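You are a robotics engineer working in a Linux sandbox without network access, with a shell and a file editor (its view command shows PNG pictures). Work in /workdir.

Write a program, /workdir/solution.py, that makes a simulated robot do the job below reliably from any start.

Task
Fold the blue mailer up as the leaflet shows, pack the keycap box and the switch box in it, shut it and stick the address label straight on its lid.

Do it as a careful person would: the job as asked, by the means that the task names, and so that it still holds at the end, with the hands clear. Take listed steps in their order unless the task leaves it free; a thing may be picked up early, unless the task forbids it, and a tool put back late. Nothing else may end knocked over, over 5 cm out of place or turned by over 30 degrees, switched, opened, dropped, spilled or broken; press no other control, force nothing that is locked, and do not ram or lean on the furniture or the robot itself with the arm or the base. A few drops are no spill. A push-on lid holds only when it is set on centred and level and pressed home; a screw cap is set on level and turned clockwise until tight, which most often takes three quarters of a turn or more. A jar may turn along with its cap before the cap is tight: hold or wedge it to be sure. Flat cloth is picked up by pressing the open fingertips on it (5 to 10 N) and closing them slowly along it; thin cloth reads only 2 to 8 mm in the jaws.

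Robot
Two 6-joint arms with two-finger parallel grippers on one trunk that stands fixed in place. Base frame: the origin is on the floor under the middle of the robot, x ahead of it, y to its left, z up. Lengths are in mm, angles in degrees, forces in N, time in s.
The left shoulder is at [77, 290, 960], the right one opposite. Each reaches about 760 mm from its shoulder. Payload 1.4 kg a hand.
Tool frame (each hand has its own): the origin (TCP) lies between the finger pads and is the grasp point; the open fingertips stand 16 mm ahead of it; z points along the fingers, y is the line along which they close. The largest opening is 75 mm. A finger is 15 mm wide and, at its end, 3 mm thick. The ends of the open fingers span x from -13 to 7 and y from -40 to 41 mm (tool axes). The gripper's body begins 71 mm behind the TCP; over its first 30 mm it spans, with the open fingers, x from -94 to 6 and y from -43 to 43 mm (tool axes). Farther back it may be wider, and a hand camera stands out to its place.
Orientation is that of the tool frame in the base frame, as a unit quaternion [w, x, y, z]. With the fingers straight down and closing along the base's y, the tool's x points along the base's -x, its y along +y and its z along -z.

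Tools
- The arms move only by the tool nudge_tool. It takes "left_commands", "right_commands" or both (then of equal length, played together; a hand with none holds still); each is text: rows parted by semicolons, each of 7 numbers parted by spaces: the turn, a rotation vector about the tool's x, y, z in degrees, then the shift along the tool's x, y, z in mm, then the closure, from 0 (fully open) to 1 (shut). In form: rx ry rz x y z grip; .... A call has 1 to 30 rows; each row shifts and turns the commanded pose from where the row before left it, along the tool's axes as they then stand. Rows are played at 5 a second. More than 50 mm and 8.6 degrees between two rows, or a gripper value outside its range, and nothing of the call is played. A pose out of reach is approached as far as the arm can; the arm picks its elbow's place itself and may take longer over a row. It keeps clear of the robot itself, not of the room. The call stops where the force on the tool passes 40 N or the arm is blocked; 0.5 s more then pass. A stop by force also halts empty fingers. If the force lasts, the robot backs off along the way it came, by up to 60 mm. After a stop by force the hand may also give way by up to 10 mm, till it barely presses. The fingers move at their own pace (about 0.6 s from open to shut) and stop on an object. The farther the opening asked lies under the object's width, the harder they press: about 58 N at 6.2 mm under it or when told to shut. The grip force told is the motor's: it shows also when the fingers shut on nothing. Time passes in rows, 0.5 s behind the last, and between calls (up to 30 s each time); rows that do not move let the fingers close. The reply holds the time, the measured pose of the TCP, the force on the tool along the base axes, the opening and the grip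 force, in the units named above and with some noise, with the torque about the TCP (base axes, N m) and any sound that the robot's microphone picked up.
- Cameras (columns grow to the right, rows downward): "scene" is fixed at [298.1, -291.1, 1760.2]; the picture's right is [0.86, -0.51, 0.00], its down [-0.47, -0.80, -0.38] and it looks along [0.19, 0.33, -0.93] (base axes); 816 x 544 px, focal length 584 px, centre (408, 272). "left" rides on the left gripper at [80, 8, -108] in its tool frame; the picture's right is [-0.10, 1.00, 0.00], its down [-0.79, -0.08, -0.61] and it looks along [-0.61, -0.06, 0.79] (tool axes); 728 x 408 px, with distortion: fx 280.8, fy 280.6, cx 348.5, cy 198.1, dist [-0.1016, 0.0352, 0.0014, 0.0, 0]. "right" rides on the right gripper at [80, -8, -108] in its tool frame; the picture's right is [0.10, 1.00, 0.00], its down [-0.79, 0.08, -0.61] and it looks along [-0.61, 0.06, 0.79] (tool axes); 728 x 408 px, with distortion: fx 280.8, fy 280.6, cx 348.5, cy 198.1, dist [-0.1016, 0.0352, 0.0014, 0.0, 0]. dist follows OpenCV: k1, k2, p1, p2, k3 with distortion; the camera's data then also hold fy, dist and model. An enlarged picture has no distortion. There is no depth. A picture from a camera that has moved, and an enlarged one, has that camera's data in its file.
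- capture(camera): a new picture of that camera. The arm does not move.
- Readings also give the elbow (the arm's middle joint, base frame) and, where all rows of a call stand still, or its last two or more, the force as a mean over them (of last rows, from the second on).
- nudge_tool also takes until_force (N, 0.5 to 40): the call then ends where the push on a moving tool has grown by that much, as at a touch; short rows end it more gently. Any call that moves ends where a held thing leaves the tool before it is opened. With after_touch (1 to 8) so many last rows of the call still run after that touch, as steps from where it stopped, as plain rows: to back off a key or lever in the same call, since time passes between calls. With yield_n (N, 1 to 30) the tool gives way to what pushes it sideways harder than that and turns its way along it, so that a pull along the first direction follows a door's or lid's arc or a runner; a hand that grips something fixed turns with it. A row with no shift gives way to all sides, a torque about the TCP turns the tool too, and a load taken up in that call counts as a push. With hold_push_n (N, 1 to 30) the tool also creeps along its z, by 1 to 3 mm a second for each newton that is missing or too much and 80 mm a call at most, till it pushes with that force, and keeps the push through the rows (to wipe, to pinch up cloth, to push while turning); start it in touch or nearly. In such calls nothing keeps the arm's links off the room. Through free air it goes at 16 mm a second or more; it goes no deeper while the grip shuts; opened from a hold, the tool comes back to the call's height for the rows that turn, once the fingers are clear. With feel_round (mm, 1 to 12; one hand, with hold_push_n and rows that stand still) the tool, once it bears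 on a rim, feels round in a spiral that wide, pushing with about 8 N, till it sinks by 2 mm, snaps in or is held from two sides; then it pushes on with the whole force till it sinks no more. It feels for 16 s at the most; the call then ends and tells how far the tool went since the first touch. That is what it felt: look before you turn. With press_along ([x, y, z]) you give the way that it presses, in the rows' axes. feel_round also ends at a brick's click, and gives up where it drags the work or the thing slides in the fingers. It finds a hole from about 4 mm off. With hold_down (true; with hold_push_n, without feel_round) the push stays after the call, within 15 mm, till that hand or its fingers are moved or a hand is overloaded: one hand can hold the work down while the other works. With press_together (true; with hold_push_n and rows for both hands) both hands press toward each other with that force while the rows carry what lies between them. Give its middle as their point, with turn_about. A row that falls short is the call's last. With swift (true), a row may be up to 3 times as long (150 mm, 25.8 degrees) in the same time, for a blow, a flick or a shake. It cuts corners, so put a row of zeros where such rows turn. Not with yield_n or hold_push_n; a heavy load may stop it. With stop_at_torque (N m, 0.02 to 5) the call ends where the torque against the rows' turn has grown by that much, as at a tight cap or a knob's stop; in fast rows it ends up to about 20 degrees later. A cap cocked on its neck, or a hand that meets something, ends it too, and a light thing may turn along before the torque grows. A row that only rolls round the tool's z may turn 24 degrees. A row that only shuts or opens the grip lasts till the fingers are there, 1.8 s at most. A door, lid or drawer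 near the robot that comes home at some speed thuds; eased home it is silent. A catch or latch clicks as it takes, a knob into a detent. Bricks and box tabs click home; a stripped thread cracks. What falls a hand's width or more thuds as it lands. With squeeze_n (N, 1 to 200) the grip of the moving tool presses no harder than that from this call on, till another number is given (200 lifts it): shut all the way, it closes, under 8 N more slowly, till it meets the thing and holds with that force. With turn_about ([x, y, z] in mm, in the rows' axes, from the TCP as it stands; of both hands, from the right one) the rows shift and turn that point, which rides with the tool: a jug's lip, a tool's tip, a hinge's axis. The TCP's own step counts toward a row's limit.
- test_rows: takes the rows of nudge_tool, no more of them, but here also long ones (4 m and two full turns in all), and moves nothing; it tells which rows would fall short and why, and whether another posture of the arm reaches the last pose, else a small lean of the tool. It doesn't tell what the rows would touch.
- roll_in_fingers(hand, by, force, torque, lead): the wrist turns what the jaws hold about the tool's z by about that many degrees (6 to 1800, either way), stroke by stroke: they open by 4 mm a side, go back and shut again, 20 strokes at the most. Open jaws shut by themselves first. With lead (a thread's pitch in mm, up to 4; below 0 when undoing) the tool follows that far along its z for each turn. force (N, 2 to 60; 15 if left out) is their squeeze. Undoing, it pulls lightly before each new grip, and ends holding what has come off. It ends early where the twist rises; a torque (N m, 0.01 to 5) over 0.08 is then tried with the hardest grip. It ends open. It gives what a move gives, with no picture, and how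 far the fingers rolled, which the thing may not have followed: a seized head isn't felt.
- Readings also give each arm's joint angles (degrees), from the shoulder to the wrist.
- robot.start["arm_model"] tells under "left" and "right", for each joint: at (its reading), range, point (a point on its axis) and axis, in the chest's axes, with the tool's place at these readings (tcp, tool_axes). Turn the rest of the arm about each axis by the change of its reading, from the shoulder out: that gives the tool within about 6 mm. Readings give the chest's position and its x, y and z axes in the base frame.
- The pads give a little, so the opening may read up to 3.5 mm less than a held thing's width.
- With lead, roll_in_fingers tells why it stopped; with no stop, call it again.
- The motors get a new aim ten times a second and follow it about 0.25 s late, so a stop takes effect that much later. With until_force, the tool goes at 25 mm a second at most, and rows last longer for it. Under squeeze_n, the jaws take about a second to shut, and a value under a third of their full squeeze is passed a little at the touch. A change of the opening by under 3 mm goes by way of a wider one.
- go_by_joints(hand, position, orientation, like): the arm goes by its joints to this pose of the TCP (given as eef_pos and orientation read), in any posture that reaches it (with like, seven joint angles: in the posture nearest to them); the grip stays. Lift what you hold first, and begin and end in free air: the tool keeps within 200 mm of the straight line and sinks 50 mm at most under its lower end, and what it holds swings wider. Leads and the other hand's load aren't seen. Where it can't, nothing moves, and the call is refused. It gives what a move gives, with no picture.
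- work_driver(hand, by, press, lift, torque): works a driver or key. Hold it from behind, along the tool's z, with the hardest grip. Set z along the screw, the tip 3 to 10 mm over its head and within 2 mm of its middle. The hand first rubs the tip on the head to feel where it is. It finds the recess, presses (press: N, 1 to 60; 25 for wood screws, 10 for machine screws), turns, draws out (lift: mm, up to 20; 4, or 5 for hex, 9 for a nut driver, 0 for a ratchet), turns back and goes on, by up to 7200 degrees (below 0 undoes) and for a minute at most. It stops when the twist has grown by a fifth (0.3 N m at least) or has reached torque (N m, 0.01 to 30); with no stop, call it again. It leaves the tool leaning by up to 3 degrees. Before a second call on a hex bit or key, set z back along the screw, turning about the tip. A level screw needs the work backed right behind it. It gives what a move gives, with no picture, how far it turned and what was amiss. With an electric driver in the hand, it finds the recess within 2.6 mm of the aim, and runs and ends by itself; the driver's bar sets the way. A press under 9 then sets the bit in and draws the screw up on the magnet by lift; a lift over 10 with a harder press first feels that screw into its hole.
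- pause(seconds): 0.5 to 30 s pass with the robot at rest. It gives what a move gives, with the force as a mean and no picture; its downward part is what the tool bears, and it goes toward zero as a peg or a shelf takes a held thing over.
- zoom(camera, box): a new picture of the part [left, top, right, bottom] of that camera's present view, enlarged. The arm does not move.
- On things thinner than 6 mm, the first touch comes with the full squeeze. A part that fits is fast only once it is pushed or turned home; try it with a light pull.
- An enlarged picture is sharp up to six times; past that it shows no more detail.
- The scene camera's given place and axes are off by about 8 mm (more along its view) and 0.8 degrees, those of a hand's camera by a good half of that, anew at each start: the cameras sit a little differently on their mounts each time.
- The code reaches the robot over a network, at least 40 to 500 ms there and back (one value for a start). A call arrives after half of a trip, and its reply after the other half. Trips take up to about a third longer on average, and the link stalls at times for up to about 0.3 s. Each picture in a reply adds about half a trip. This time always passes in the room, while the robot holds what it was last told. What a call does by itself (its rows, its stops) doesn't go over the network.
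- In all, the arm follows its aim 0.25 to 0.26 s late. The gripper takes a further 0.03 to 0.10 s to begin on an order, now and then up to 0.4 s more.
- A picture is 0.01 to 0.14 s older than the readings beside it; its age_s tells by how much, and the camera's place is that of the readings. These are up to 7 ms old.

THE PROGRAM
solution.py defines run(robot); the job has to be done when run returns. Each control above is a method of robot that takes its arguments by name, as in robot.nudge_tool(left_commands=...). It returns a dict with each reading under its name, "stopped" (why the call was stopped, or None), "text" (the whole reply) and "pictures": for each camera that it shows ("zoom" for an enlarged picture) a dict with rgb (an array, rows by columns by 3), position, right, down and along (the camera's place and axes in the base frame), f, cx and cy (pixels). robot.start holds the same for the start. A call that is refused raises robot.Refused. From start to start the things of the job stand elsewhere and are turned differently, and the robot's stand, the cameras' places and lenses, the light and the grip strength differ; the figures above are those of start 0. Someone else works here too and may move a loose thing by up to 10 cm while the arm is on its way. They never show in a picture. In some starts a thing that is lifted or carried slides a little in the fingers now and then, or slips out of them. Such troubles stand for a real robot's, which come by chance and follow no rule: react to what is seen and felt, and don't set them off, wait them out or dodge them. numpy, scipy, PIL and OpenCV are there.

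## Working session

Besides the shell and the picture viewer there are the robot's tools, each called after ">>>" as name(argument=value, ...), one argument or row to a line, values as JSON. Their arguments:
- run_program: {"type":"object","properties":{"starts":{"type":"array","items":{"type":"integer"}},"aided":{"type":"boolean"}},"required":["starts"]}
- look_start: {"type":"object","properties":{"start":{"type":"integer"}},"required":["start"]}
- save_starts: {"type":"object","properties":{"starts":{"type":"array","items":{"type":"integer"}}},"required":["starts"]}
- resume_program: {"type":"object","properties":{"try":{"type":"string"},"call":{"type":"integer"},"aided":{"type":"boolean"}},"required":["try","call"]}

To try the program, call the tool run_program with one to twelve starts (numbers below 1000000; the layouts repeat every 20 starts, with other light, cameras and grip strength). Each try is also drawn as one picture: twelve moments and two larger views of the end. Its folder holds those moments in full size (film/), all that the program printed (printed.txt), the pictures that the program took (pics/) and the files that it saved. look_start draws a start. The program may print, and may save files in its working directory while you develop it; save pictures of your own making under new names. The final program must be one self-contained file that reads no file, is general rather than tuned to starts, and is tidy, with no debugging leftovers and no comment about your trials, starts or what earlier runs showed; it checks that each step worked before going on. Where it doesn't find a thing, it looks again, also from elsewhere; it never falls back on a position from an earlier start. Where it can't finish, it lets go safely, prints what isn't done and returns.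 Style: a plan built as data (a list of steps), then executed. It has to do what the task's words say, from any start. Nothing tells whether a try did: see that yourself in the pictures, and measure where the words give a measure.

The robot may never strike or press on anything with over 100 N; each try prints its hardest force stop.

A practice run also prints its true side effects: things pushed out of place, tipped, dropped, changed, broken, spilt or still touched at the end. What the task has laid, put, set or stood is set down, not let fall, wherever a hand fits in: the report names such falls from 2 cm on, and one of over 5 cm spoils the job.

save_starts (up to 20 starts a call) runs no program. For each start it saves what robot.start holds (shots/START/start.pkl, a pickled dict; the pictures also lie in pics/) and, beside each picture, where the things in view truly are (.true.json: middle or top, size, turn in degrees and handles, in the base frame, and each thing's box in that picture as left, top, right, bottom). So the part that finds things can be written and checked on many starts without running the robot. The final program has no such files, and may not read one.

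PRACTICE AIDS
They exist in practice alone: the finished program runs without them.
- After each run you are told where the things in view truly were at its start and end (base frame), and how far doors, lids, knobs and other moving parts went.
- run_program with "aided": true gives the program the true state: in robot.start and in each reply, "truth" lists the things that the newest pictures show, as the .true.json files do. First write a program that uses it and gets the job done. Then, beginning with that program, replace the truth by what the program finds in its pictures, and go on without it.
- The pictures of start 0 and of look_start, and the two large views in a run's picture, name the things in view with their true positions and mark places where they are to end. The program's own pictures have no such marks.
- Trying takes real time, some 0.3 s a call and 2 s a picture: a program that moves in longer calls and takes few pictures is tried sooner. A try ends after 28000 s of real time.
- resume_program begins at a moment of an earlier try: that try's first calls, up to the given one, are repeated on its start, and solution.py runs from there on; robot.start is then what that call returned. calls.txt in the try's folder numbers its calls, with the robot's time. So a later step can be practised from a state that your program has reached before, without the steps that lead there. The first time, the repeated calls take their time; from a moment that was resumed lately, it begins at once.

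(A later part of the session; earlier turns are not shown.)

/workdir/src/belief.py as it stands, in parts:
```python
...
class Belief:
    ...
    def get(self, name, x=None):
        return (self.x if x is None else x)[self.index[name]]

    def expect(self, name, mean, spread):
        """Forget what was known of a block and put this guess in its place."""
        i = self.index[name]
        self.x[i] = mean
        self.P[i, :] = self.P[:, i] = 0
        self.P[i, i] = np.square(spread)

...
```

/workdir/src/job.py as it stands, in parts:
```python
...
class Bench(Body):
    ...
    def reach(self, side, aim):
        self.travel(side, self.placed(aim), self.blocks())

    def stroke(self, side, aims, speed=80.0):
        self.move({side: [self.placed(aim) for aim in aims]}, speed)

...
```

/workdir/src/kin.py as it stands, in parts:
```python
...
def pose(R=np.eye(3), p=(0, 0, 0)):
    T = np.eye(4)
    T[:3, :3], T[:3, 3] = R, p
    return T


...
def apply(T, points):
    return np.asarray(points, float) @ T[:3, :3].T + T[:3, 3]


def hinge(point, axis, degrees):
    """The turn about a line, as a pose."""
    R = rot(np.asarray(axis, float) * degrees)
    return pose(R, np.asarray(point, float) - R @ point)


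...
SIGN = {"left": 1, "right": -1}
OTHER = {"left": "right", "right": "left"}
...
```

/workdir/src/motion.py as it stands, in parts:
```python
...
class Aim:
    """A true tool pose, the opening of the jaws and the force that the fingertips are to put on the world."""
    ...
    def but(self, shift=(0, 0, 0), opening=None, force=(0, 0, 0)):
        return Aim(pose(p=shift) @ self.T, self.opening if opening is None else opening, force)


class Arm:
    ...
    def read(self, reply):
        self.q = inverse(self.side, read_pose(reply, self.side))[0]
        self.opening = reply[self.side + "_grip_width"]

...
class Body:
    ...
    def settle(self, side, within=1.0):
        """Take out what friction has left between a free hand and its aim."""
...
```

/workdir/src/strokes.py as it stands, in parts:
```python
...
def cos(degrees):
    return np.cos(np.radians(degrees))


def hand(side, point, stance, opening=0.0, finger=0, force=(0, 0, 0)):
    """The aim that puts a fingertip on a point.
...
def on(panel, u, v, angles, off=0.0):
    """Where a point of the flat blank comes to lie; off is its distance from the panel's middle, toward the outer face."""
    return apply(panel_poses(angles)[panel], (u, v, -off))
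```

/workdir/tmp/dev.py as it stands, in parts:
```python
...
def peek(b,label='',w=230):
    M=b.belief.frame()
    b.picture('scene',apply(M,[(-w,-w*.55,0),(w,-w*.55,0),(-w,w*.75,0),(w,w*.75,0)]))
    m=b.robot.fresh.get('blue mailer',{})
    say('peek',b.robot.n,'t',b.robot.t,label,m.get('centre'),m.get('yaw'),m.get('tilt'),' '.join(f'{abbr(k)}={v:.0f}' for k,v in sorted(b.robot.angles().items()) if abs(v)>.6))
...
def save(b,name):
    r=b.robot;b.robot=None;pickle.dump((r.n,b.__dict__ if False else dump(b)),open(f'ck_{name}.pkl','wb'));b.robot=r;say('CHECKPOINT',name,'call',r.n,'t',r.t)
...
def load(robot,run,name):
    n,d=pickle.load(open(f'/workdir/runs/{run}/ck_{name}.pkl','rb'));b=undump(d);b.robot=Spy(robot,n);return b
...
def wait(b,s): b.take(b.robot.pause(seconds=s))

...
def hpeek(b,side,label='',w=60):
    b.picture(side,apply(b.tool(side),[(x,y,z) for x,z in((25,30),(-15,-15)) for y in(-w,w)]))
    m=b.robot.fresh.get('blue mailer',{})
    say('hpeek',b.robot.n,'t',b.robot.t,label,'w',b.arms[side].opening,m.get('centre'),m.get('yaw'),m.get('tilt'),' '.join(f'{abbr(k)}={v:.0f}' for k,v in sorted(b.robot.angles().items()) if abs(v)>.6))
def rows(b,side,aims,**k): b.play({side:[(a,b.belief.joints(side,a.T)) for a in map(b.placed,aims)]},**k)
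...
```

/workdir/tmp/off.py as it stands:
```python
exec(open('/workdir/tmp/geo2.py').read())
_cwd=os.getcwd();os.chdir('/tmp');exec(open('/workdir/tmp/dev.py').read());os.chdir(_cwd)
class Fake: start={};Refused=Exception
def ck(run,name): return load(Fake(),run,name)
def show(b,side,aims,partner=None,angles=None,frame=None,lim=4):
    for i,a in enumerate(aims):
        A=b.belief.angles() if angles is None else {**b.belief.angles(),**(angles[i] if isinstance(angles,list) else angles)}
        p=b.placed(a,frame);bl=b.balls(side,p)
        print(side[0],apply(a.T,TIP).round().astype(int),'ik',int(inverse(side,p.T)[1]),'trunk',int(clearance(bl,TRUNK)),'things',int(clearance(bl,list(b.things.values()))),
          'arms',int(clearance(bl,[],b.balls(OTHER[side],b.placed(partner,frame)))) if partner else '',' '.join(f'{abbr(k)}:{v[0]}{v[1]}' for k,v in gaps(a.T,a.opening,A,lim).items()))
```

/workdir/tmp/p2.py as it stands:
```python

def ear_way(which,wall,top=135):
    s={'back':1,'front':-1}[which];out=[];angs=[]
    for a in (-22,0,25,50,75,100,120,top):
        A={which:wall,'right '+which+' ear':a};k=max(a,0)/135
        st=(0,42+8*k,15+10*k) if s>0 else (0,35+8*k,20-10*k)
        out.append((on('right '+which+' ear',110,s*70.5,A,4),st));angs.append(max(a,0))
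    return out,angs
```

```bash
cd /workdir && cat >> tmp/p2.py <<'EOF'
def wall_grip(side,wall,w=0,h=30,x=42,lean=30,F=(0,0,0)):
    return hand(side,on('front',x,-50.5-h,{'front':wall}),(90,wall-90,lean),w,0,F)
def flap(side,al,be,tilt,w=None,y=-5,lean=20,u=179):
    A={'right outer':al,'right top':min(.7*be,90),'right inner':be-min(.7*be,90)};p=on('right inner',u,y,A,2.5)
    if w is None: w=(82.5-p[0])/cos(tilt)
    return hand(side,p,(0,tilt,lean),w,-1),{k.replace('right',side):v for k,v in A.items()}
ROLL=[(20,0,52,0),(40,0,52,0),(60,0,48,0),(78,0,42,0),(90,0,40,10),(90,25,36,30),(90,50,32,42),(90,75,28),(90,100,24),(90,125,18),(90,150,10),(90,170,3)]
def rolled(side,a,deg,up=0):
    s=-SIGN[side];return Aim(pose(p=(0,0,up))@hinge((s*80.25,0,0),(0,s,0),deg)@a.T,a.opening)
EOF
cat > tmp/t.py <<'EOF'
exec(open('/workdir/tmp/off.py').read());exec(open('/workdir/tmp/p2.py').read())
b=ck('047_start10','b');B=b.belief
for k,v in dict(back=78,front=88,tuck=25,lid=0).items(): B.expect(k,v,1)
for side in (L,R):
  o=OTHER[side];H=wall_grip(o,88);show(b,o,[wall_grip(o,75,30,75),wall_grip(o,75,30),rolled(o,wall_grip(o,75),10)],angles={'front':75})
  for wh in('back','front'):
    w,an=ear_way(wh,B.get(wh)[0]);print(wh)
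    show(b,side,[hand(side,p,st) for p,st in w][::7],H,[{f'{side} {wh} ear':a} for a in an][::7]);B.expect(f'{side} {wh} ear',85,1)
  W=[flap(side,*r) for r in ROLL];show(b,side,[w[0] for w in W],H,[w[1] for w in W]);print([round(w[0].opening) for w in W])
EOF
python3 tmp/t.py
```

```text
r [ 42 -70  72] ik 54 trunk 71 things 132 arms  
r [ 42 -58  29] ik 53 trunk 77 things 108 arms  
r [ 48 -58  35] ik 43 trunk 68 things 96 arms  front:-3.2f1d28
back
l [-106   70   16] ik 46 trunk 153 things 48 arms 140 LBE:-2.2f-1d46
l [-56  29  25] ik 37 trunk 96 things 90 arms 81 LBE:-0.2f-1d10 LW:-5.4body
front
l [-106  -67   19] ik 21 trunk 7 things 170 arms 104 LFE:-0.4f1d28
l [-56 -25  21] ik 42 trunk 67 things 112 arms 67 LFE:-1.9f-1d10 LW:0.6f-1d68
l [-174   -5   31] ik 33 trunk 70 things 128 arms 181 LI:-3.8f1d28
l [-158   -5   62] ik 33 trunk 70 things 140 arms 154 LI:-3.6f-1d28
l [-132   -5   84] ik 39 trunk 70 things 153 arms 123 LI:-1.2f-1d10
l [-103   -5   96] ik 40 trunk 70 things 162 arms 94 LI:-1.4f-1d10
l [-87  -5  96] ik 39 trunk 70 things 161 arms 74 LI:-1.5f-1d10
l [-78  -5  87] ik 39 trunk 70 things 154 arms 60 LI:-1.0f-1d10
l [-69  -5  76] ik 39 trunk 70 things 147 arms 50 LI:-1.0f-1d10
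l [-62  -5  62] ik 40 trunk 69 things 141 arms 39 tuck:3.7f-1d68 LFE:3.3f1d10 LO:-0.4f1d10 LT:3.3f1d10 LI:-0.8f-1d10
l [-61  -5  46] ik 40 trunk 69 things 135 arms 32 tuck:1.9f-1d68 LFE:-0.1f1d10 LO:0.3f1d10 LI:-0.1f-1d10
l [-63  -5  33] ik 41 trunk 69 things 133 arms 33 lid:1.8f-1d68 tuck:2.2f-1d68 LFE:-0.2f1d10 LW:1.3f1d68 LO:0.2f1d10 LI:-0.2f-1d10
l [-68  -5  26] ik 43 trunk 69 things 137 arms 26 lid:1.6f-1d68 LFE:-0.0f1d10 LBE:3.8f1d10 LW:1.2f1d68 LO:0.4f1d10 LI:0.2f-1d10
l [-74  -5  23] ik 46 trunk 69 things 142 arms 20 lid:1.4f-1d68 LFE:0.3f1d10 LBE:2.9f1d28 LW:1.3f1d68 LO:0.9f1d10 LT:2.8f1d28 LI:0.8f-1d10
[0, 0, 0, 0, 10, 30, 42, 46, 48, 41, 29, 18]
l [-42 -70  72] ik 26 trunk 71 things 230 arms  
l [-42 -58  29] ik 24 trunk 77 things 209 arms  
l [-48 -58  35] ik 20 trunk 72 things 216 arms  front:-3.3f-1d28
back
r [106  70  16] ik 58 trunk 152 things -18 arms 140 RBE:-2.2f1d46
r [56 29 25] ik 48 trunk 95 things -8 arms 81 RBE:-0.1f1d10 RW:-5.4body
front
r [106 -67  19] ik 32 trunk 6 things 58 arms 104 RFE:-0.4f-1d28
r [ 56 -25  21] ik 52 trunk 66 things 20 arms 67 RFE:-2.1f1d10 RW:0.9f1d68
r [174  -5  31] ik 33 trunk 68 things -3 arms 181 RI:-3.7f-1d28
r [158  -5  62] ik 34 trunk 68 things 21 arms 154 RI:-3.6f1d28
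r [132  -5  84] ik 38 trunk 68 things 48 arms 123 RI:-1.4f1d10
r [103  -5  96] ik 44 trunk 69 things 69 arms 94 RI:-1.1f1d10
r [87 -5 96] ik 48 trunk 69 things 71 arms 74 RI:-1.0f1d10
r [78 -5 87] ik 51 trunk 69 things 63 arms 60 RI:-1.3f1d10
r [69 -5 76] ik 55 trunk 69 things 56 arms 50 RI:-0.9f1d10
r [62 -5 62] ik 58 trunk 69 things 51 arms 39 tuck:3.8f1d68 RFE:3.3f-1d10 RO:0.0f-1d10 RT:3.3f-1d10 RI:-0.5f1d10
r [61 -5 46] ik 61 trunk 69 things 46 arms 32 tuck:1.9f1d68 RFE:-0.1f-1d10 RO:-0.2f-1d10 RI:-0.6f1d10
r [63 -5 33] ik 65 trunk 69 things 48 arms 33 lid:1.9f1d68 tuck:2.2f1d68 RFE:-0.1f-1d10 RW:1.5f-1d68 RO:-0.1f-1d10 RI:-0.1f1d10
r [68 -5 26] ik 69 trunk 69 things 57 arms 26 lid:1.5f1d68 RFE:-0.0f-1d10 RBE:3.8f-1d10 RW:1.2f-1d68 RO:0.2f-1d10 RI:0.4f1d10
r [74 -5 23] ik 61 trunk 69 things 67 arms 20 lid:1.4f1d68 RFE:0.3f-1d10 RBE:2.9f-1d28 RW:1.3f-1d68 RO:0.9f-1d10 RT:2.8f-1d28 RI:0.9f1d10
[0, 0, 0, 0, 10, 30, 42, 46, 48, 41, 29, 18]
```

```bash
cd /workdir && cat >> tmp/p2.py <<'EOF'
def grip_wall(b,o):
    wl=b.belief.get('front')[0]
    b.reach(o,wall_grip(o,wl,34,80));b.stroke(o,[wall_grip(o,wl,34)],100);b.settle(o)
    rows(b,o,[wall_grip(o,wl,w) for w in(22,12,0,0,0)],squeeze_n=50);hpeek(b,o,'grip')
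def ear(b,side,which,hold=5):
    B=b.belief;w,an=ear_way(which,B.get(which)[0]);A=[hand(side,p,st) for p,st in w];out=-SIGN[side]
    b.reach(side,A[0].but((out*35,0,30)));b.stroke(side,A[:4],100);b.stroke(side,A[4:],100);peek(b,which,140);wait(b,hold)
    b.stroke(side,[A[6],A[5],A[4],A[3],A[3].but((out*30,0,40))],150);B.expect(f'{side} {which} ear',80,5)
EOF
cat > tmp/e22.py <<'EOF'

def run(robot):
    b=load(robot,'047_start10','b');B=b.belief
    for k,v in dict(back=78,front=75,tuck=25,lid=0).items(): B.expect(k,v,1)
    side,o=L,R
    grip_wall(b,o);b.stroke(o,[wall_grip(o,88),wall_grip(o,88,F=(0,0,-4))]);B.expect('front',88,1)
    ear(b,side,'back');ear(b,side,'front');peek(b,'ears',140);save(b,'e')
    U=lambda x,z:hand(side,(x,-5,z),(0,52,20))
    b.reach(side,U(222,45));b.stroke(o,[wall_grip(o,72),rolled(o,wall_grip(o,72),10,3)]);b.stroke(side,[U(215,24)]);hpeek(b,side,'rolled',100)
    b.stroke(side,[U(180,24)]);b.stroke(o,[wall_grip(o,75),wall_grip(o,90),wall_grip(o,90,F=(0,0,-6))]);hpeek(b,side,'under',100);save(b,'u')
    for part in(ROLL[:3],ROLL[3:5],ROLL[5:7],ROLL[7:9],ROLL[9:11],ROLL[11:]):
        b.stroke(side,[flap(side,*r)[0] for r in part],60);peek(b,part[-1],130)
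    a=flap(side,90,180,0,12)[0];rows(b,side,[a.but(opening=0)]*4,squeeze_n=15);hpeek(b,side,'squeezed');save(b,'s')
    b.stroke(side,[a.but(opening=30),a.but((0,-15,60),30)]);peek(b,'let go',130)
EOF
./mk tmp/p1.py tmp/p2.py tmp/e22.py
```

```text
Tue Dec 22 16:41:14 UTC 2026
```

>>> resume_program(
  try="047_start10",
  call=211,
  aided=true,
)

```text
start 10: the program crashed; ended at 395 s after 16 calls; force stops 0; side effects: post box front is still touched; picture: runs/048_start10/film.png
truly, at the start (base frame, mm): blue mailer middle [302.0, 50.0, 741.0], turned -88.0 degrees; keycap box middle [575.0, 260.0, 748.0], turned -105.0 degrees; blue mailer inside top [306.0, 50.0, 743.0], turned -88.0 degrees; switch box middle [386.0, -183.0, 748.0], turned -41.0 degrees; address label middle [466.0, -133.0, 815.0], turned -86.0 degrees; blue mailer left back ear middle [377.0, 151.0, 741.0], turned to 0.0 degrees (shut 90.0, open 0.0); blue mailer left wall top middle [298.0, 191.0, 741.0], turned to -0.0 degrees (shut 90.0, open 0.0); blue mailer left outer wall middle [299.0, 159.0, 741.0], turned to -0.0 degrees (shut 90.0, open 0.0); blue mailer left inner wall middle [297.0, 222.0, 741.0], turned to -0.0 degrees (shut 90.0, open 0.0); blue mailer right inner wall middle [307.0, -121.0, 741.0], turned to -0.0 degrees (shut 90.0, open 0.0); blue mailer right wall top middle [306.0, -90.0, 741.0], turned to -0.0 degrees (shut 90.0, open 0.0); label feeder middle [509.0, -130.0, 777.0], turned -86.0 degrees; blue mailer left lid wing middle [456.0, 145.0, 741.0], turned to 0.0 degrees (shut 90.0, open 0.0); blue mailer right outer wall middle [305.0, -59.0, 741.0], turned to -0.0 degrees (shut 90.0, open 0.0); blue mailer right back ear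 middle [383.0, -46.0, 741.0], turned to 0.0 degrees (shut 90.0, open 0.0); blue mailer left front ear middle [222.0, 147.0, 741.0], turned to -0.0 degrees (shut 90.0, open 0.0)
truly, at the end (base frame, mm): blue mailer middle [366.0, 89.0, 741.0], turned -90.0 degrees; keycap box middle [575.0, 260.0, 748.0], turned -105.0 degrees; blue mailer inside top [370.0, 89.0, 743.0], turned -90.0 degrees; switch box middle [386.0, -183.0, 748.0], turned -41.0 degrees; address label middle [466.0, -133.0, 815.0], turned -86.0 degrees; blue mailer right front ear middle [315.0, -10.0, 769.0], turned to 0.4 degrees (shut 90.0, open 0.0); blue mailer front wall middle [315.0, 89.0, 770.0], turned to 88.7 degrees (shut 90.0, open 0.0); blue mailer left front ear middle [316.0, 188.0, 769.0], turned to 0.2 degrees (shut 90.0, open 0.0); blue mailer right outer wall middle [366.0, -20.0, 742.0], turned to 0.3 degrees (shut 90.0, open 0.0); blue mailer left wall top middle [367.0, 229.0, 742.0], turned to -0.0 degrees (shut 90.0, open 0.0); blue mailer left inner wall middle [367.0, 260.0, 742.0], turned to -0.0 degrees (shut 90.0, open 0.0); blue mailer left outer wall middle [367.0, 198.0, 742.0], turned to 0.2 degrees (shut 90.0, open 0.0); blue mailer right wall top middle [366.0, -52.0, 742.0], turned to 1.2 degrees (shut 90.0, open 0.0); blue mailer right back ear middle [425.0, -10.0, 767.0], turned to -1.4 degrees (shut 90.0, open 0.0); blue mailer back wall middle [425.0, 88.0, 769.0], turned to 73.9 degrees (shut 90.0, open 0.0); blue mailer left back ear middle [404.0, 171.0, 773.0], turned to 75.4 degrees (shut 90.0, open 0.0)
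truly, parts that move: blue mailer left back ear turns from 90 (shut) to 0 (open) degrees: 0 at the start, -1.4 to 129.6 on the way, 75.4 at the end; blue mailer left wall top turns from 90 (shut) to 0 (open) degrees: -0 at the start, -0 to -0 on the way, -0 at the end; blue mailer left outer wall turns from 90 (shut) to 0 (open) degrees: -0 at the start, -0 to 0.3 on the way, 0.2 at the end; blue mailer left inner wall turns from 90 (shut) to 0 (open) degrees: -0 at the start, -0 to -0 on the way, -0 at the end; blue mailer right inner wall turns from 90 (shut) to 0 (open) degrees: -0 at the start, -0 to -0 on the way, -0 at the end; blue mailer right wall top turns from 90 (shut) to 0 (open) degrees: -0 at the start, -0.1 to 1.5 on the way, 1.2 at the end; blue mailer left lid wing turns from 90 (shut) to 0 (open) degrees: 0 at the start, 0 to 0.7 on the way, 0.7 at the end; blue mailer right outer wall turns from 90 (shut) to 0 (open) degrees: -0 at the start, -0.8 to 0.3 on the way, 0.3 at the end
Traceback (most recent call last):
  File "solution.py", line 1001, in run
    ear(b,side,'back');ear(b,side,'front');peek(b,'ears',140);save(b,'e')
                       ~~~^^^^^^^^^^^^^^^^
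  File "solution.py", line 993, in ear
    b.reach(side,A[0].but((out*35,0,30)));b.stroke(side,A[:4],100);b.stroke(side,A[4:],100);peek(b,which,140);wait(b,hold)
                                          ~~~~~~~~^^^^^^^^^^^^^^^^
  File "solution.py", line 826, in stroke
    self.move({side: [self.placed(aim) for aim in aims]}, speed)
    ~~~~~~~~~^^^^^^^^^^^^^^^^^^^^^^^^^^^^^^^^^^^^^^^^^^^^^^^^^^^
  File "solution.py", line 687, in move
    self.play({side: self.steps(side, aims, speed, by_joints) for side, aims in ways.items()}, **options)
    ~~~~~~~~~^^^^^^^^^^^^^^^^^^^^^^^^^^^^^^^^^^^^^^^^^^^^^^^^^^^^^^^^^^^^^^^^^^^^^^^^^^^^^^^^^^^^^^^^^^^^
  File "solution.py", line 683, in play
    raise Trouble(f"the arm was stopped ({reply['stopped'] or 'out of reach'})")
<run_path>.Trouble: the arm was stopped (out of reach)
```

```bash
cd /workdir && ./last 16 4 480
```

```text
runs/048_start10
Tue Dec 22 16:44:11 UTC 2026
hpeek 218 t 373.7 grip w 2.2 [369.0, 89.0, 742.0] -90.0 0 back=76 front=75 lid=1 RBE=-1 RT=1 RW=1
peek 223 t 383.0 back [366.0, 89.0, 741.0] -90.0 0 back=74 front=88 LBE=130 LW=1 RT=1
   ! 227 nudge_tool ["left hand out of reach, approached as far as the arm can: row 1 (row 1: the arm would meet the robot's body; short by 9.0 mm and 1.0 degrees)"]
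```

View /workdir/tmp/a.png

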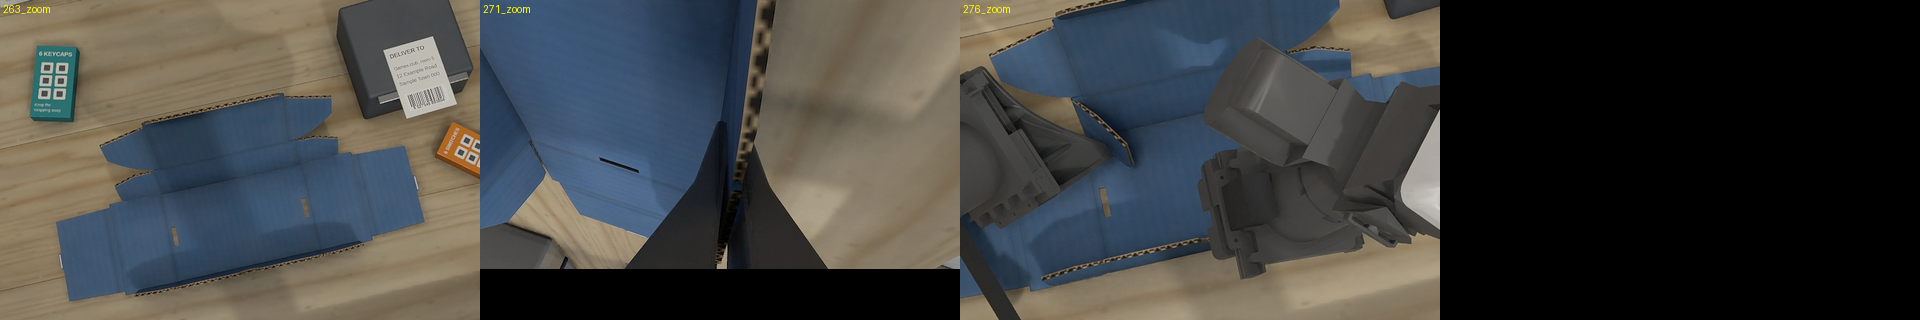

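```bash
cd /workdir && cat >> tmp/p2.py <<'EOF'
def carry(b,o,to,aim):
    B=b.belief;B.x[B.index['mailer']]=to;b.stroke(o,[aim.but(),aim])
EOF
sed -i "s/b.stroke(o,\[wall_grip(o,88),wall_grip(o,88,F=(0,0,-4))\]);/b.stroke(o,[wall_grip(o,88)]);carry(b,o,(395,85,-90),wall_grip(o,88,F=(0,0,-4)));/" tmp/e22.py
./mk tmp/p1.py tmp/p2.py tmp/e22.py
```

```text
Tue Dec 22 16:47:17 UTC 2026
```

>>> resume_program(
  try="047_start10",
  call=211,
  aided=true,
)

```text
start 10: the program ran to its end; ended at 437 s after 43 calls; force stops 0; side effects: post box front is still touched; picture: runs/049_start10/film.png
truly, at the start (base frame, mm): blue mailer middle [302.0, 50.0, 741.0], turned -88.0 degrees; keycap box middle [575.0, 260.0, 748.0], turned -105.0 degrees; blue mailer inside top [306.0, 50.0, 743.0], turned -88.0 degrees; switch box middle [386.0, -183.0, 748.0], turned -41.0 degrees; address label middle [466.0, -133.0, 815.0], turned -86.0 degrees; blue mailer left back ear middle [377.0, 151.0, 741.0], turned to 0.0 degrees (shut 90.0, open 0.0); blue mailer left wall top middle [298.0, 191.0, 741.0], turned to -0.0 degrees (shut 90.0, open 0.0); blue mailer left outer wall middle [299.0, 159.0, 741.0], turned to -0.0 degrees (shut 90.0, open 0.0); blue mailer left inner wall middle [297.0, 222.0, 741.0], turned to -0.0 degrees (shut 90.0, open 0.0); blue mailer right inner wall middle [307.0, -121.0, 741.0], turned to -0.0 degrees (shut 90.0, open 0.0); blue mailer right wall top middle [306.0, -90.0, 741.0], turned to -0.0 degrees (shut 90.0, open 0.0); label feeder middle [509.0, -130.0, 777.0], turned -86.0 degrees; blue mailer left lid wing middle [456.0, 145.0, 741.0], turned to 0.0 degrees (shut 90.0, open 0.0); blue mailer right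 outer wall middle [305.0, -59.0, 741.0], turned to -0.0 degrees (shut 90.0, open 0.0); blue mailer right back ear middle [383.0, -46.0, 741.0], turned to 0.0 degrees (shut 90.0, open 0.0); blue mailer left front ear middle [222.0, 147.0, 741.0], turned to -0.0 degrees (shut 90.0, open 0.0)
truly, at the end (base frame, mm): blue mailer middle [391.0, 85.0, 741.0], turned -90.0 degrees; keycap box middle [575.0, 260.0, 748.0], turned -105.0 degrees; blue mailer inside top [395.0, 85.0, 743.0], turned -90.0 degrees; switch box middle [386.0, -183.0, 748.0], turned -41.0 degrees; address label middle [466.0, -133.0, 815.0], turned -86.0 degrees; blue mailer right front ear middle [341.0, -14.0, 769.0], turned to 0.3 degrees (shut 90.0, open 0.0); blue mailer front wall middle [340.0, 85.0, 770.0], turned to 89.9 degrees (shut 90.0, open 0.0); blue mailer left front ear middle [359.0, 173.0, 769.0], turned to 59.7 degrees (shut 90.0, open 0.0); blue mailer right outer wall middle [391.0, -24.0, 742.0], turned to 0.9 degrees (shut 90.0, open 0.0); blue mailer left back ear middle [427.0, 167.0, 773.0], turned to 77.2 degrees (shut 90.0, open 0.0); blue mailer left outer wall middle [390.0, 194.0, 743.0], turned to 3.7 degrees (shut 90.0, open 0.0); blue mailer left lid wing middle [468.0, 175.0, 844.0], turned to 0.8 degrees (shut 90.0, open 0.0); blue mailer right wall top middle [391.0, -55.0, 742.0], turned to 1.3 degrees (shut 90.0, open 0.0); blue mailer left wall top middle [390.0, 226.0, 747.0], turned to 30.8 degrees (shut 90.0, open 0.0); blue mailer left inner wall middle [390.0, 251.0, 764.0], turned to -0.7 degrees (shut 90.0, open 0.0); blue mailer right back ear middle [449.0, -13.0, 767.0], turned to -1.3 degrees (shut 90.0, open 0.0)
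truly, parts that move: blue mailer left back ear turns from 90 (shut) to 0 (open) degrees: 0 at the start, -1.4 to 132.7 on the way, 77.2 at the end; blue mailer left wall top turns from 90 (shut) to 0 (open) degrees: -0 at the start, -0 to 60.6 on the way, 30.8 at the end; blue mailer left outer wall turns from 90 (shut) to 0 (open) degrees: -0 at the start, -0 to 19.1 on the way, 3.7 at the end; blue mailer left inner wall turns from 90 (shut) to 0 (open) degrees: -0 at the start, -0.7 to 12.1 on the way, -0.7 at the end; blue mailer right inner wall turns from 90 (shut) to 0 (open) degrees: -0 at the start, -0 to 0.7 on the way, 0.7 at the end; blue mailer right wall top turns from 90 (shut) to 0 (open) degrees: -0 at the start, -0 to 5.7 on the way, 1.3 at the end; blue mailer left lid wing turns from 90 (shut) to 0 (open) degrees: 0 at the start, 0 to 0.8 on the way, 0.8 at the end; blue mailer right outer wall turns from 90 (shut) to 0 (open) degrees: -0 at the start, -0 to 2.8 on the way, 0.9 at the end
```

```bash
cd /workdir && ./last 12 4 480
```

```text
runs/049_start10
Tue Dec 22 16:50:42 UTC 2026
hpeek 216 t 371.6 grip w 2.6 [370.0, 88.0, 742.0] -90.0 0 back=77 front=75 lid=1 RBE=-1 RT=1 RW=1
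peek 222 t 382.2 back [386.0, 85.0, 741.0] -90.0 0 back=76 front=89 LBE=132 LW=1 RT=1
peek 228 t 397.1 front [386.0, 85.0, 741.0] -90.0 0 back=75 front=89 LBE=77 LFE=127 RBE=-1 RT=1
peek 231 t 405.7 ears [386.0, 85.0, 741.0] -90.0 0 front=89 LBE=77 LFE=74 LW=1 RBE=-1 RT=1
CHECKPOINT e call 231 t 405.7
hpeek 235 t 411.5 rolled w 0.0 [388.0, 84.0, 761.0] -90.0 9 back=75 front=72 LFE=74 RBE=-1 RI=1 RO=3 RT=6
hpeek 238 t 416.8 under w 0.0 [391.0, 85.0, 742.0] -90.0 0 back=75 front=90 LBE=77 LFE=74 LI=8 LO=12 LT=8 RBE=-1 RO=1 RT=1
CHECKPOINT u call 238 t 416.8
peek 240 t 419.7 (60, 0, 48, 0) [391.0, 85.0, 742.0] -90.0 0 front=89 LBE=77 LFE=76 LI=12 LO=19 LT=61 LW=1 RBE=-1 RO=1 RT=1
peek 242 t 422.2 (90, 0, 40, 10) [391.0, 85.0, 742.0] -90.0 0 front=89 LBE=77 LFE=74 LI=-1 LO=4 LT=31 LW=1 RBE=-1 RO=1 RT=1
peek 244 t 424.3 (90, 50, 32, 42) [391.0, 85.0, 742.0] -90.0 0 front=90 LBE=77 LFE=74 LI=-1 LO=4 LT=31 LW=1 RBE=-1 RO=1 RT=1
peek 246 t 426.5 (90, 100, 24) [391.0, 85.0, 741.0] -90.0 0 back=75 front=90 LBE=77 LFE=72 LI=-1 LO=4 LT=31 LW=1 RO=1 RT=1
peek 248 t 429.2 (90, 150, 10) [391.0, 85.0, 741.0] -90.0 0 back=75 front=90 LBE=77 LFE=61 LI=-1 LO=4 LT=31 LW=1 RO=1 RT=1
peek 250 t 431.2 (90, 170, 3) [391.0, 85.0, 741.0] -90.0 0 back=75 front=90 LBE=77 LFE=60 LI=-1 LO=4 LT=31 LW=1 RO=1 RT=1
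hpeek 252 t 433.4 squeezed w 0.2 [391.0, 85.0, 741.0] -90.0 0 back=75 front=90 LBE=77 LFE=60 LI=-1 LO=4 LT=31 LW=1 RO=1 RT=1
CHECKPOINT s call 252 t 433.4
peek 254 t 436.3 let go [391.0, 85.0, 741.0] -90.0 0 front=90 LBE=77 LFE=60 LI=-1 LO=4 LT=31 LW=1 RBE=-1 RO=1 RT=1
```

View /workdir/tmp/a.png

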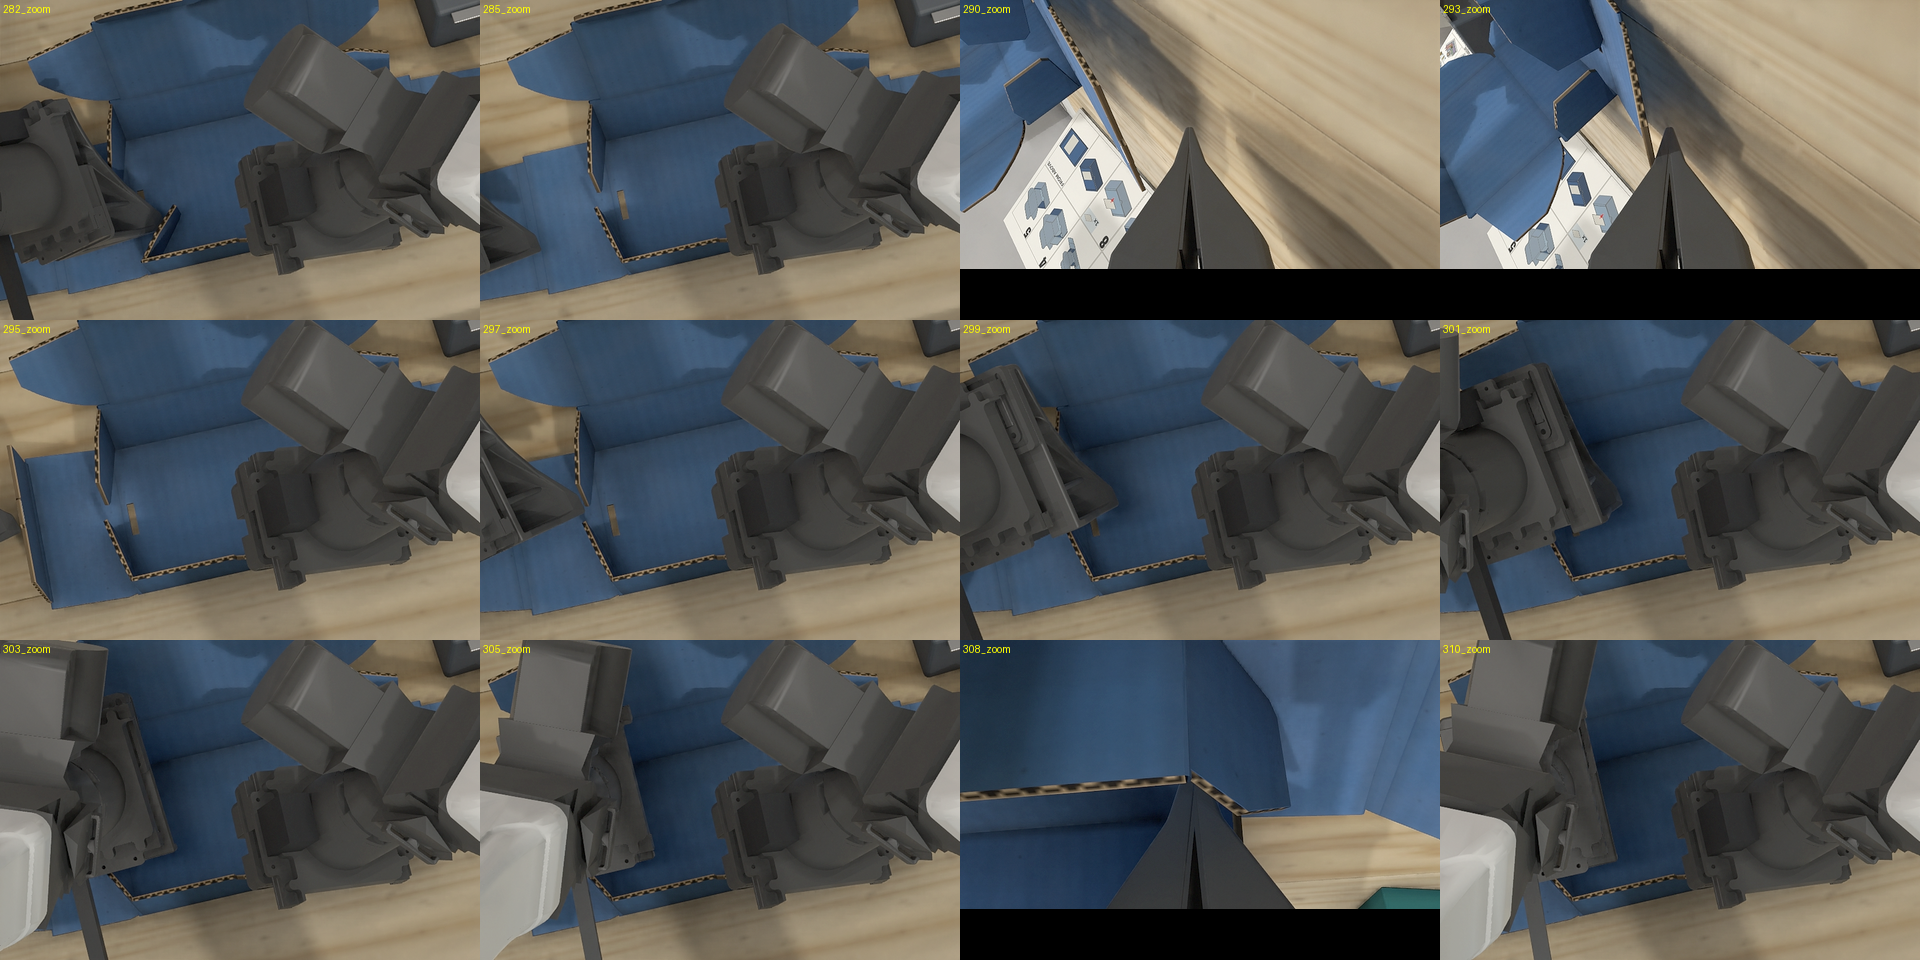

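```bash
cd /workdir && cat >> tmp/p2.py <<'EOF'
def tipped(x,z,deg=10,up=3): return apply(hinge((-80.25,0,0),(0,-1,0),deg),(x,-5,z))+(0,0,up)
def crack(side,be,zo,xo=82.5,y=-5,lean=20,u=179):
    A={'right outer':90,'right top':min(.8*be,90),'right inner':be-min(.8*be,90)};p=on('right inner',u,y,A,2.5);d=p-(xo,y,zo)
    return hand(side,p,(0,np.degrees(np.arctan2(d[2],-d[0])),lean),np.linalg.norm(d),-1)
def side_up(b,side):
    o=OTHER[side];U=lambda x,z,t=52:hand(side,tipped(x,z),(0,t,20))
    b.reach(side,U(222,-8));b.stroke(o,[wall_grip(o,72),rolled(o,wall_grip(o,72),10,3)])
    b.stroke(side,[U(215,-25),U(178,-18),U(176,10),U(165,36),U(148,52),U(130,54)]);hpeek(b,side,'curled',100)
    b.stroke(side,[U(162,18),U(150,-12),U(120,-14,58)]);hpeek(b,side,'under',100)
    b.stroke(o,[wall_grip(o,75),wall_grip(o,90),wall_grip(o,90,F=(0,0,-6))]);hpeek(b,side,'down',100)
    P=lambda al:hand(side,on('right outer',122,-5,{'right outer':al},3),(0,58,20))
    b.stroke(side,[P(a) for a in(45,62,80)]);hpeek(b,side,'up',100)
def side_over(b,side):
    for part in([(45,42,87)],[(70,42),(90,40)],[(110,35),(130,28)],[(150,24),(168,22)]):
        b.stroke(side,[crack(side,*r) for r in part],60);peek(b,part[-1],130)
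    a=hand(side,(77,-5,22),(0,0,20),12);rows(b,side,[a.but(opening=0)]*4,squeeze_n=15);hpeek(b,side,'squeezed');save(b,'s'+side[0])
    b.stroke(side,[a.but(opening=30),a.but((0,-15,60),30)]);peek(b,'let go',130)
EOF
cat > tmp/e23.py <<'EOF'

def run(robot):
    b=load(robot,'049_start10','e');B=b.belief
    side_up(b,L);save(b,'u');side_over(b,L)
EOF
./mk tmp/p1.py tmp/p2.py tmp/e23.py
```

```text
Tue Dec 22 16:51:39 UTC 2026
```

>>> resume_program(
  try="049_start10",
  call=231,
  aided=true,
)

```text
start 10: the program ran to its end; ended at 440 s after 22 calls; force stops 0; side effects: post box front is still touched; post box left inner is still touched; picture: runs/050_start10/film.png
truly, at the start (base frame, mm): blue mailer middle [302.0, 50.0, 741.0], turned -88.0 degrees; keycap box middle [575.0, 260.0, 748.0], turned -105.0 degrees; blue mailer inside top [306.0, 50.0, 743.0], turned -88.0 degrees; switch box middle [386.0, -183.0, 748.0], turned -41.0 degrees; address label middle [466.0, -133.0, 815.0], turned -86.0 degrees; blue mailer left back ear middle [377.0, 151.0, 741.0], turned to 0.0 degrees (shut 90.0, open 0.0); blue mailer left wall top middle [298.0, 191.0, 741.0], turned to -0.0 degrees (shut 90.0, open 0.0); blue mailer left outer wall middle [299.0, 159.0, 741.0], turned to -0.0 degrees (shut 90.0, open 0.0); blue mailer left inner wall middle [297.0, 222.0, 741.0], turned to -0.0 degrees (shut 90.0, open 0.0); blue mailer right inner wall middle [307.0, -121.0, 741.0], turned to -0.0 degrees (shut 90.0, open 0.0); blue mailer right wall top middle [306.0, -90.0, 741.0], turned to -0.0 degrees (shut 90.0, open 0.0); label feeder middle [509.0, -130.0, 777.0], turned -86.0 degrees; blue mailer left lid wing middle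 [456.0, 145.0, 741.0], turned to 0.0 degrees (shut 90.0, open 0.0); blue mailer right outer wall middle [305.0, -59.0, 741.0], turned to -0.0 degrees (shut 90.0, open 0.0); blue mailer right back ear middle [383.0, -46.0, 741.0], turned to 0.0 degrees (shut 90.0, open 0.0); blue mailer left front ear middle [222.0, 147.0, 741.0], turned to -0.0 degrees (shut 90.0, open 0.0)
truly, at the end (base frame, mm): blue mailer middle [398.0, 71.0, 741.0], turned -93.0 degrees; keycap box middle [575.0, 260.0, 748.0], turned -105.0 degrees; blue mailer inside top [402.0, 71.0, 743.0], turned -93.0 degrees; switch box middle [386.0, -183.0, 748.0], turned -41.0 degrees; address label middle [466.0, -133.0, 815.0], turned -86.0 degrees; blue mailer left inner wall middle [401.0, 144.0, 827.0], turned to 1.0 degrees (shut 90.0, open 0.0); blue mailer left wall top middle [402.0, 160.0, 801.0], turned to 41.0 degrees (shut 90.0, open 0.0); blue mailer right front ear middle [343.0, -25.0, 769.0], turned to 0.3 degrees (shut 90.0, open 0.0); blue mailer front wall middle [348.0, 74.0, 770.0], turned to 90.5 degrees (shut 90.0, open 0.0); blue mailer left front ear middle [373.0, 150.0, 768.0], turned to 88.7 degrees (shut 90.0, open 0.0); blue mailer left outer wall middle [402.0, 157.0, 770.0], turned to 79.2 degrees (shut 90.0, open 0.0); blue mailer right outer wall middle [392.0, -38.0, 742.0], turned to 0.8 degrees (shut 90.0, open 0.0); blue mailer left back ear middle [439.0, 148.0, 774.0], turned to 85.3 degrees (shut 90.0, open 0.0); blue mailer left lid wing middle [484.0, 157.0, 843.0], turned to 0.8 degrees (shut 90.0, open 0.0); blue mailer right back ear middle [452.0, -30.0, 767.0], turned to -1.2 degrees (shut 90.0, open 0.0); blue mailer back wall middle [457.0, 68.0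, 769.0], turned to 72.2 degrees (shut 90.0, open 0.0)
truly, parts that move: blue mailer left back ear turns from 90 (shut) to 0 (open) degrees: 0 at the start, -1.4 to 132.7 on the way, 85.3 at the end; blue mailer left wall top turns from 90 (shut) to 0 (open) degrees: -0 at the start, -1.2 to 70.5 on the way, 41 at the end; blue mailer left outer wall turns from 90 (shut) to 0 (open) degrees: -0 at the start, -0 to 91.1 on the way, 79.2 at the end; blue mailer left inner wall turns from 90 (shut) to 0 (open) degrees: -0 at the start, -1.3 to 5.1 on the way, 1 at the end; blue mailer right inner wall turns from 90 (shut) to 0 (open) degrees: -0 at the start, -0 to 1 on the way, 1 at the end; blue mailer right wall top turns from 90 (shut) to 0 (open) degrees: -0 at the start, -0 to 5.7 on the way, 1.3 at the end; blue mailer left lid wing turns from 90 (shut) to 0 (open) degrees: 0 at the start, 0 to 0.8 on the way, 0.8 at the end; blue mailer right outer wall turns from 90 (shut) to 0 (open) degrees: -0 at the start, -0 to 2.8 on the way, 0.8 at the end
```

```bash
cd /workdir && ./last 10 4 480
```

```text
runs/050_start10
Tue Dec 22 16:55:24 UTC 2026
hpeek 235 t 413.9 curled w 0.0 [390.0, 82.0, 762.0] -90.0 10 front=72 LBE=77 LFE=74 LI=2 LO=42 LT=4 LW=1 RBE=-1 RO=3 RT=6
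hpeek 237 t 417.6 under w 0.0 [391.0, 74.0, 756.0] -91.0 7 back=75 front=72 LBE=77 LFE=74 LI=2 LO=22 LT=2 RBE=-1 RO=3 RT=4
hpeek 239 t 421.4 down w 0.0 [392.0, 86.0, 742.0] -90.0 0 front=90 LBE=77 LFE=85 LI=5 LO=41 LT=6 LW=1 RBE=-1 RO=1 RT=1
hpeek 241 t 423.3 up w 0.0 [392.0, 85.0, 742.0] -90.0 0 front=90 LBE=82 LFE=88 LI=-1 LO=70 LT=-1 LW=1 RBE=-1 RO=1 RT=1
CHECKPOINT u call 241 t 423.3
peek 243 t 425.3 (45, 42, 87) [396.0, 78.0, 742.0] -92.0 0 front=90 LBE=90 LFE=90 LI=-1 LO=91 LT=4 LW=1 RBE=-1 RO=1 RT=1
peek 245 t 429.3 (90, 40) [398.0, 71.0, 741.0] -93.0 0 front=90 LBE=92 LFE=107 LO=91 LT=19 LW=1 RBE=-1 RO=1 RT=1
peek 247 t 431.8 (130, 28) [398.0, 71.0, 741.0] -93.0 0 back=72 front=90 LBE=97 LFE=105 LO=91 LT=56 LW=1 RO=1 RT=1
peek 249 t 434.0 (168, 22) [398.0, 71.0, 741.0] -93.0 0 back=72 front=90 LBE=98 LFE=92 LO=91 LT=63 LW=1 RO=1 RT=1
hpeek 251 t 436.3 squeezed w 0.1 [398.0, 71.0, 741.0] -93.0 0 back=72 front=90 LBE=94 LFE=89 LO=88 LT=70 LW=1 lid=1 RO=1
CHECKPOINT sl call 251 t 436.3
peek 253 t 439.1 let go [398.0, 71.0, 741.0] -93.0 0 front=90 LBE=85 LFE=89 LI=1 LO=79 LT=41 LW=1 RBE=-1 RO=1 RT=1
```

View /workdir/tmp/a.png

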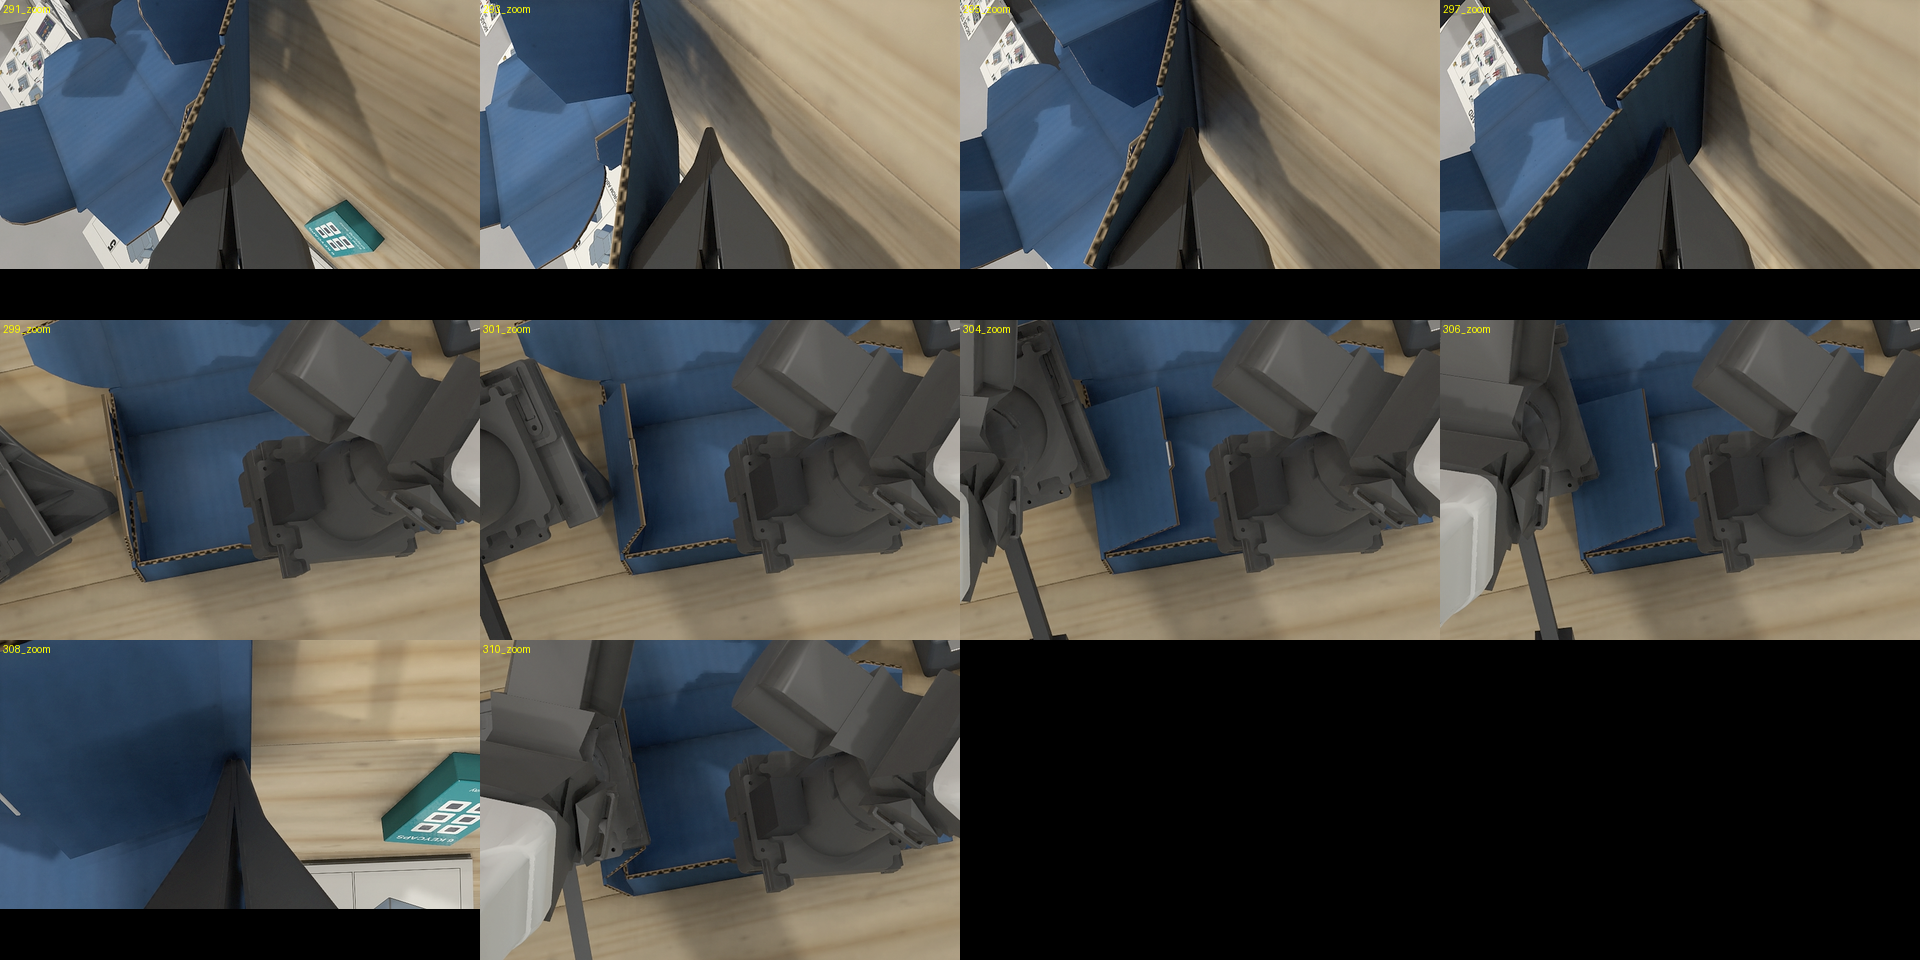

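```bash
cd /workdir && cat >> tmp/p2.py <<'EOF'
def side_up(b,side):
    o=OTHER[side];U=lambda x,z,t=52:hand(side,tipped(x,z),(0,t,20))
    b.reach(side,U(222,-8));b.stroke(o,[wall_grip(o,72),rolled(o,wall_grip(o,72),10,3)])
    b.stroke(side,[U(215,-25),U(178,-18),U(178,-6)])
    b.stroke(o,[wall_grip(o,72),wall_grip(o,72,F=(0,0,-6))])
    b.stroke(side,[flap(side,*r)[0] for r in ROLL[1:4]]);hpeek(b,side,'up',100)
    b.stroke(o,[wall_grip(o,90,F=(0,0,-6))])
def side_over(b,side):
    for part in(ROLL[4:7],ROLL[7:9],ROLL[9:10],ROLL[10:11],ROLL[11:]):
        b.stroke(side,[flap(side,*r)[0] for r in part],60);hpeek(b,side,part[-1],90)
    a=hand(side,(77,-5,22),(0,0,20),12);rows(b,side,[a.but(opening=0)]*4,squeeze_n=15);hpeek(b,side,'squeezed');save(b,'s'+side[0])
    b.stroke(side,[a.but(opening=30),a.but((0,-15,60),30)]);peek(b,'let go',130)
EOF
./mk tmp/p1.py tmp/p2.py tmp/e23.py
```

```text
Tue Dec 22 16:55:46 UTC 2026
```

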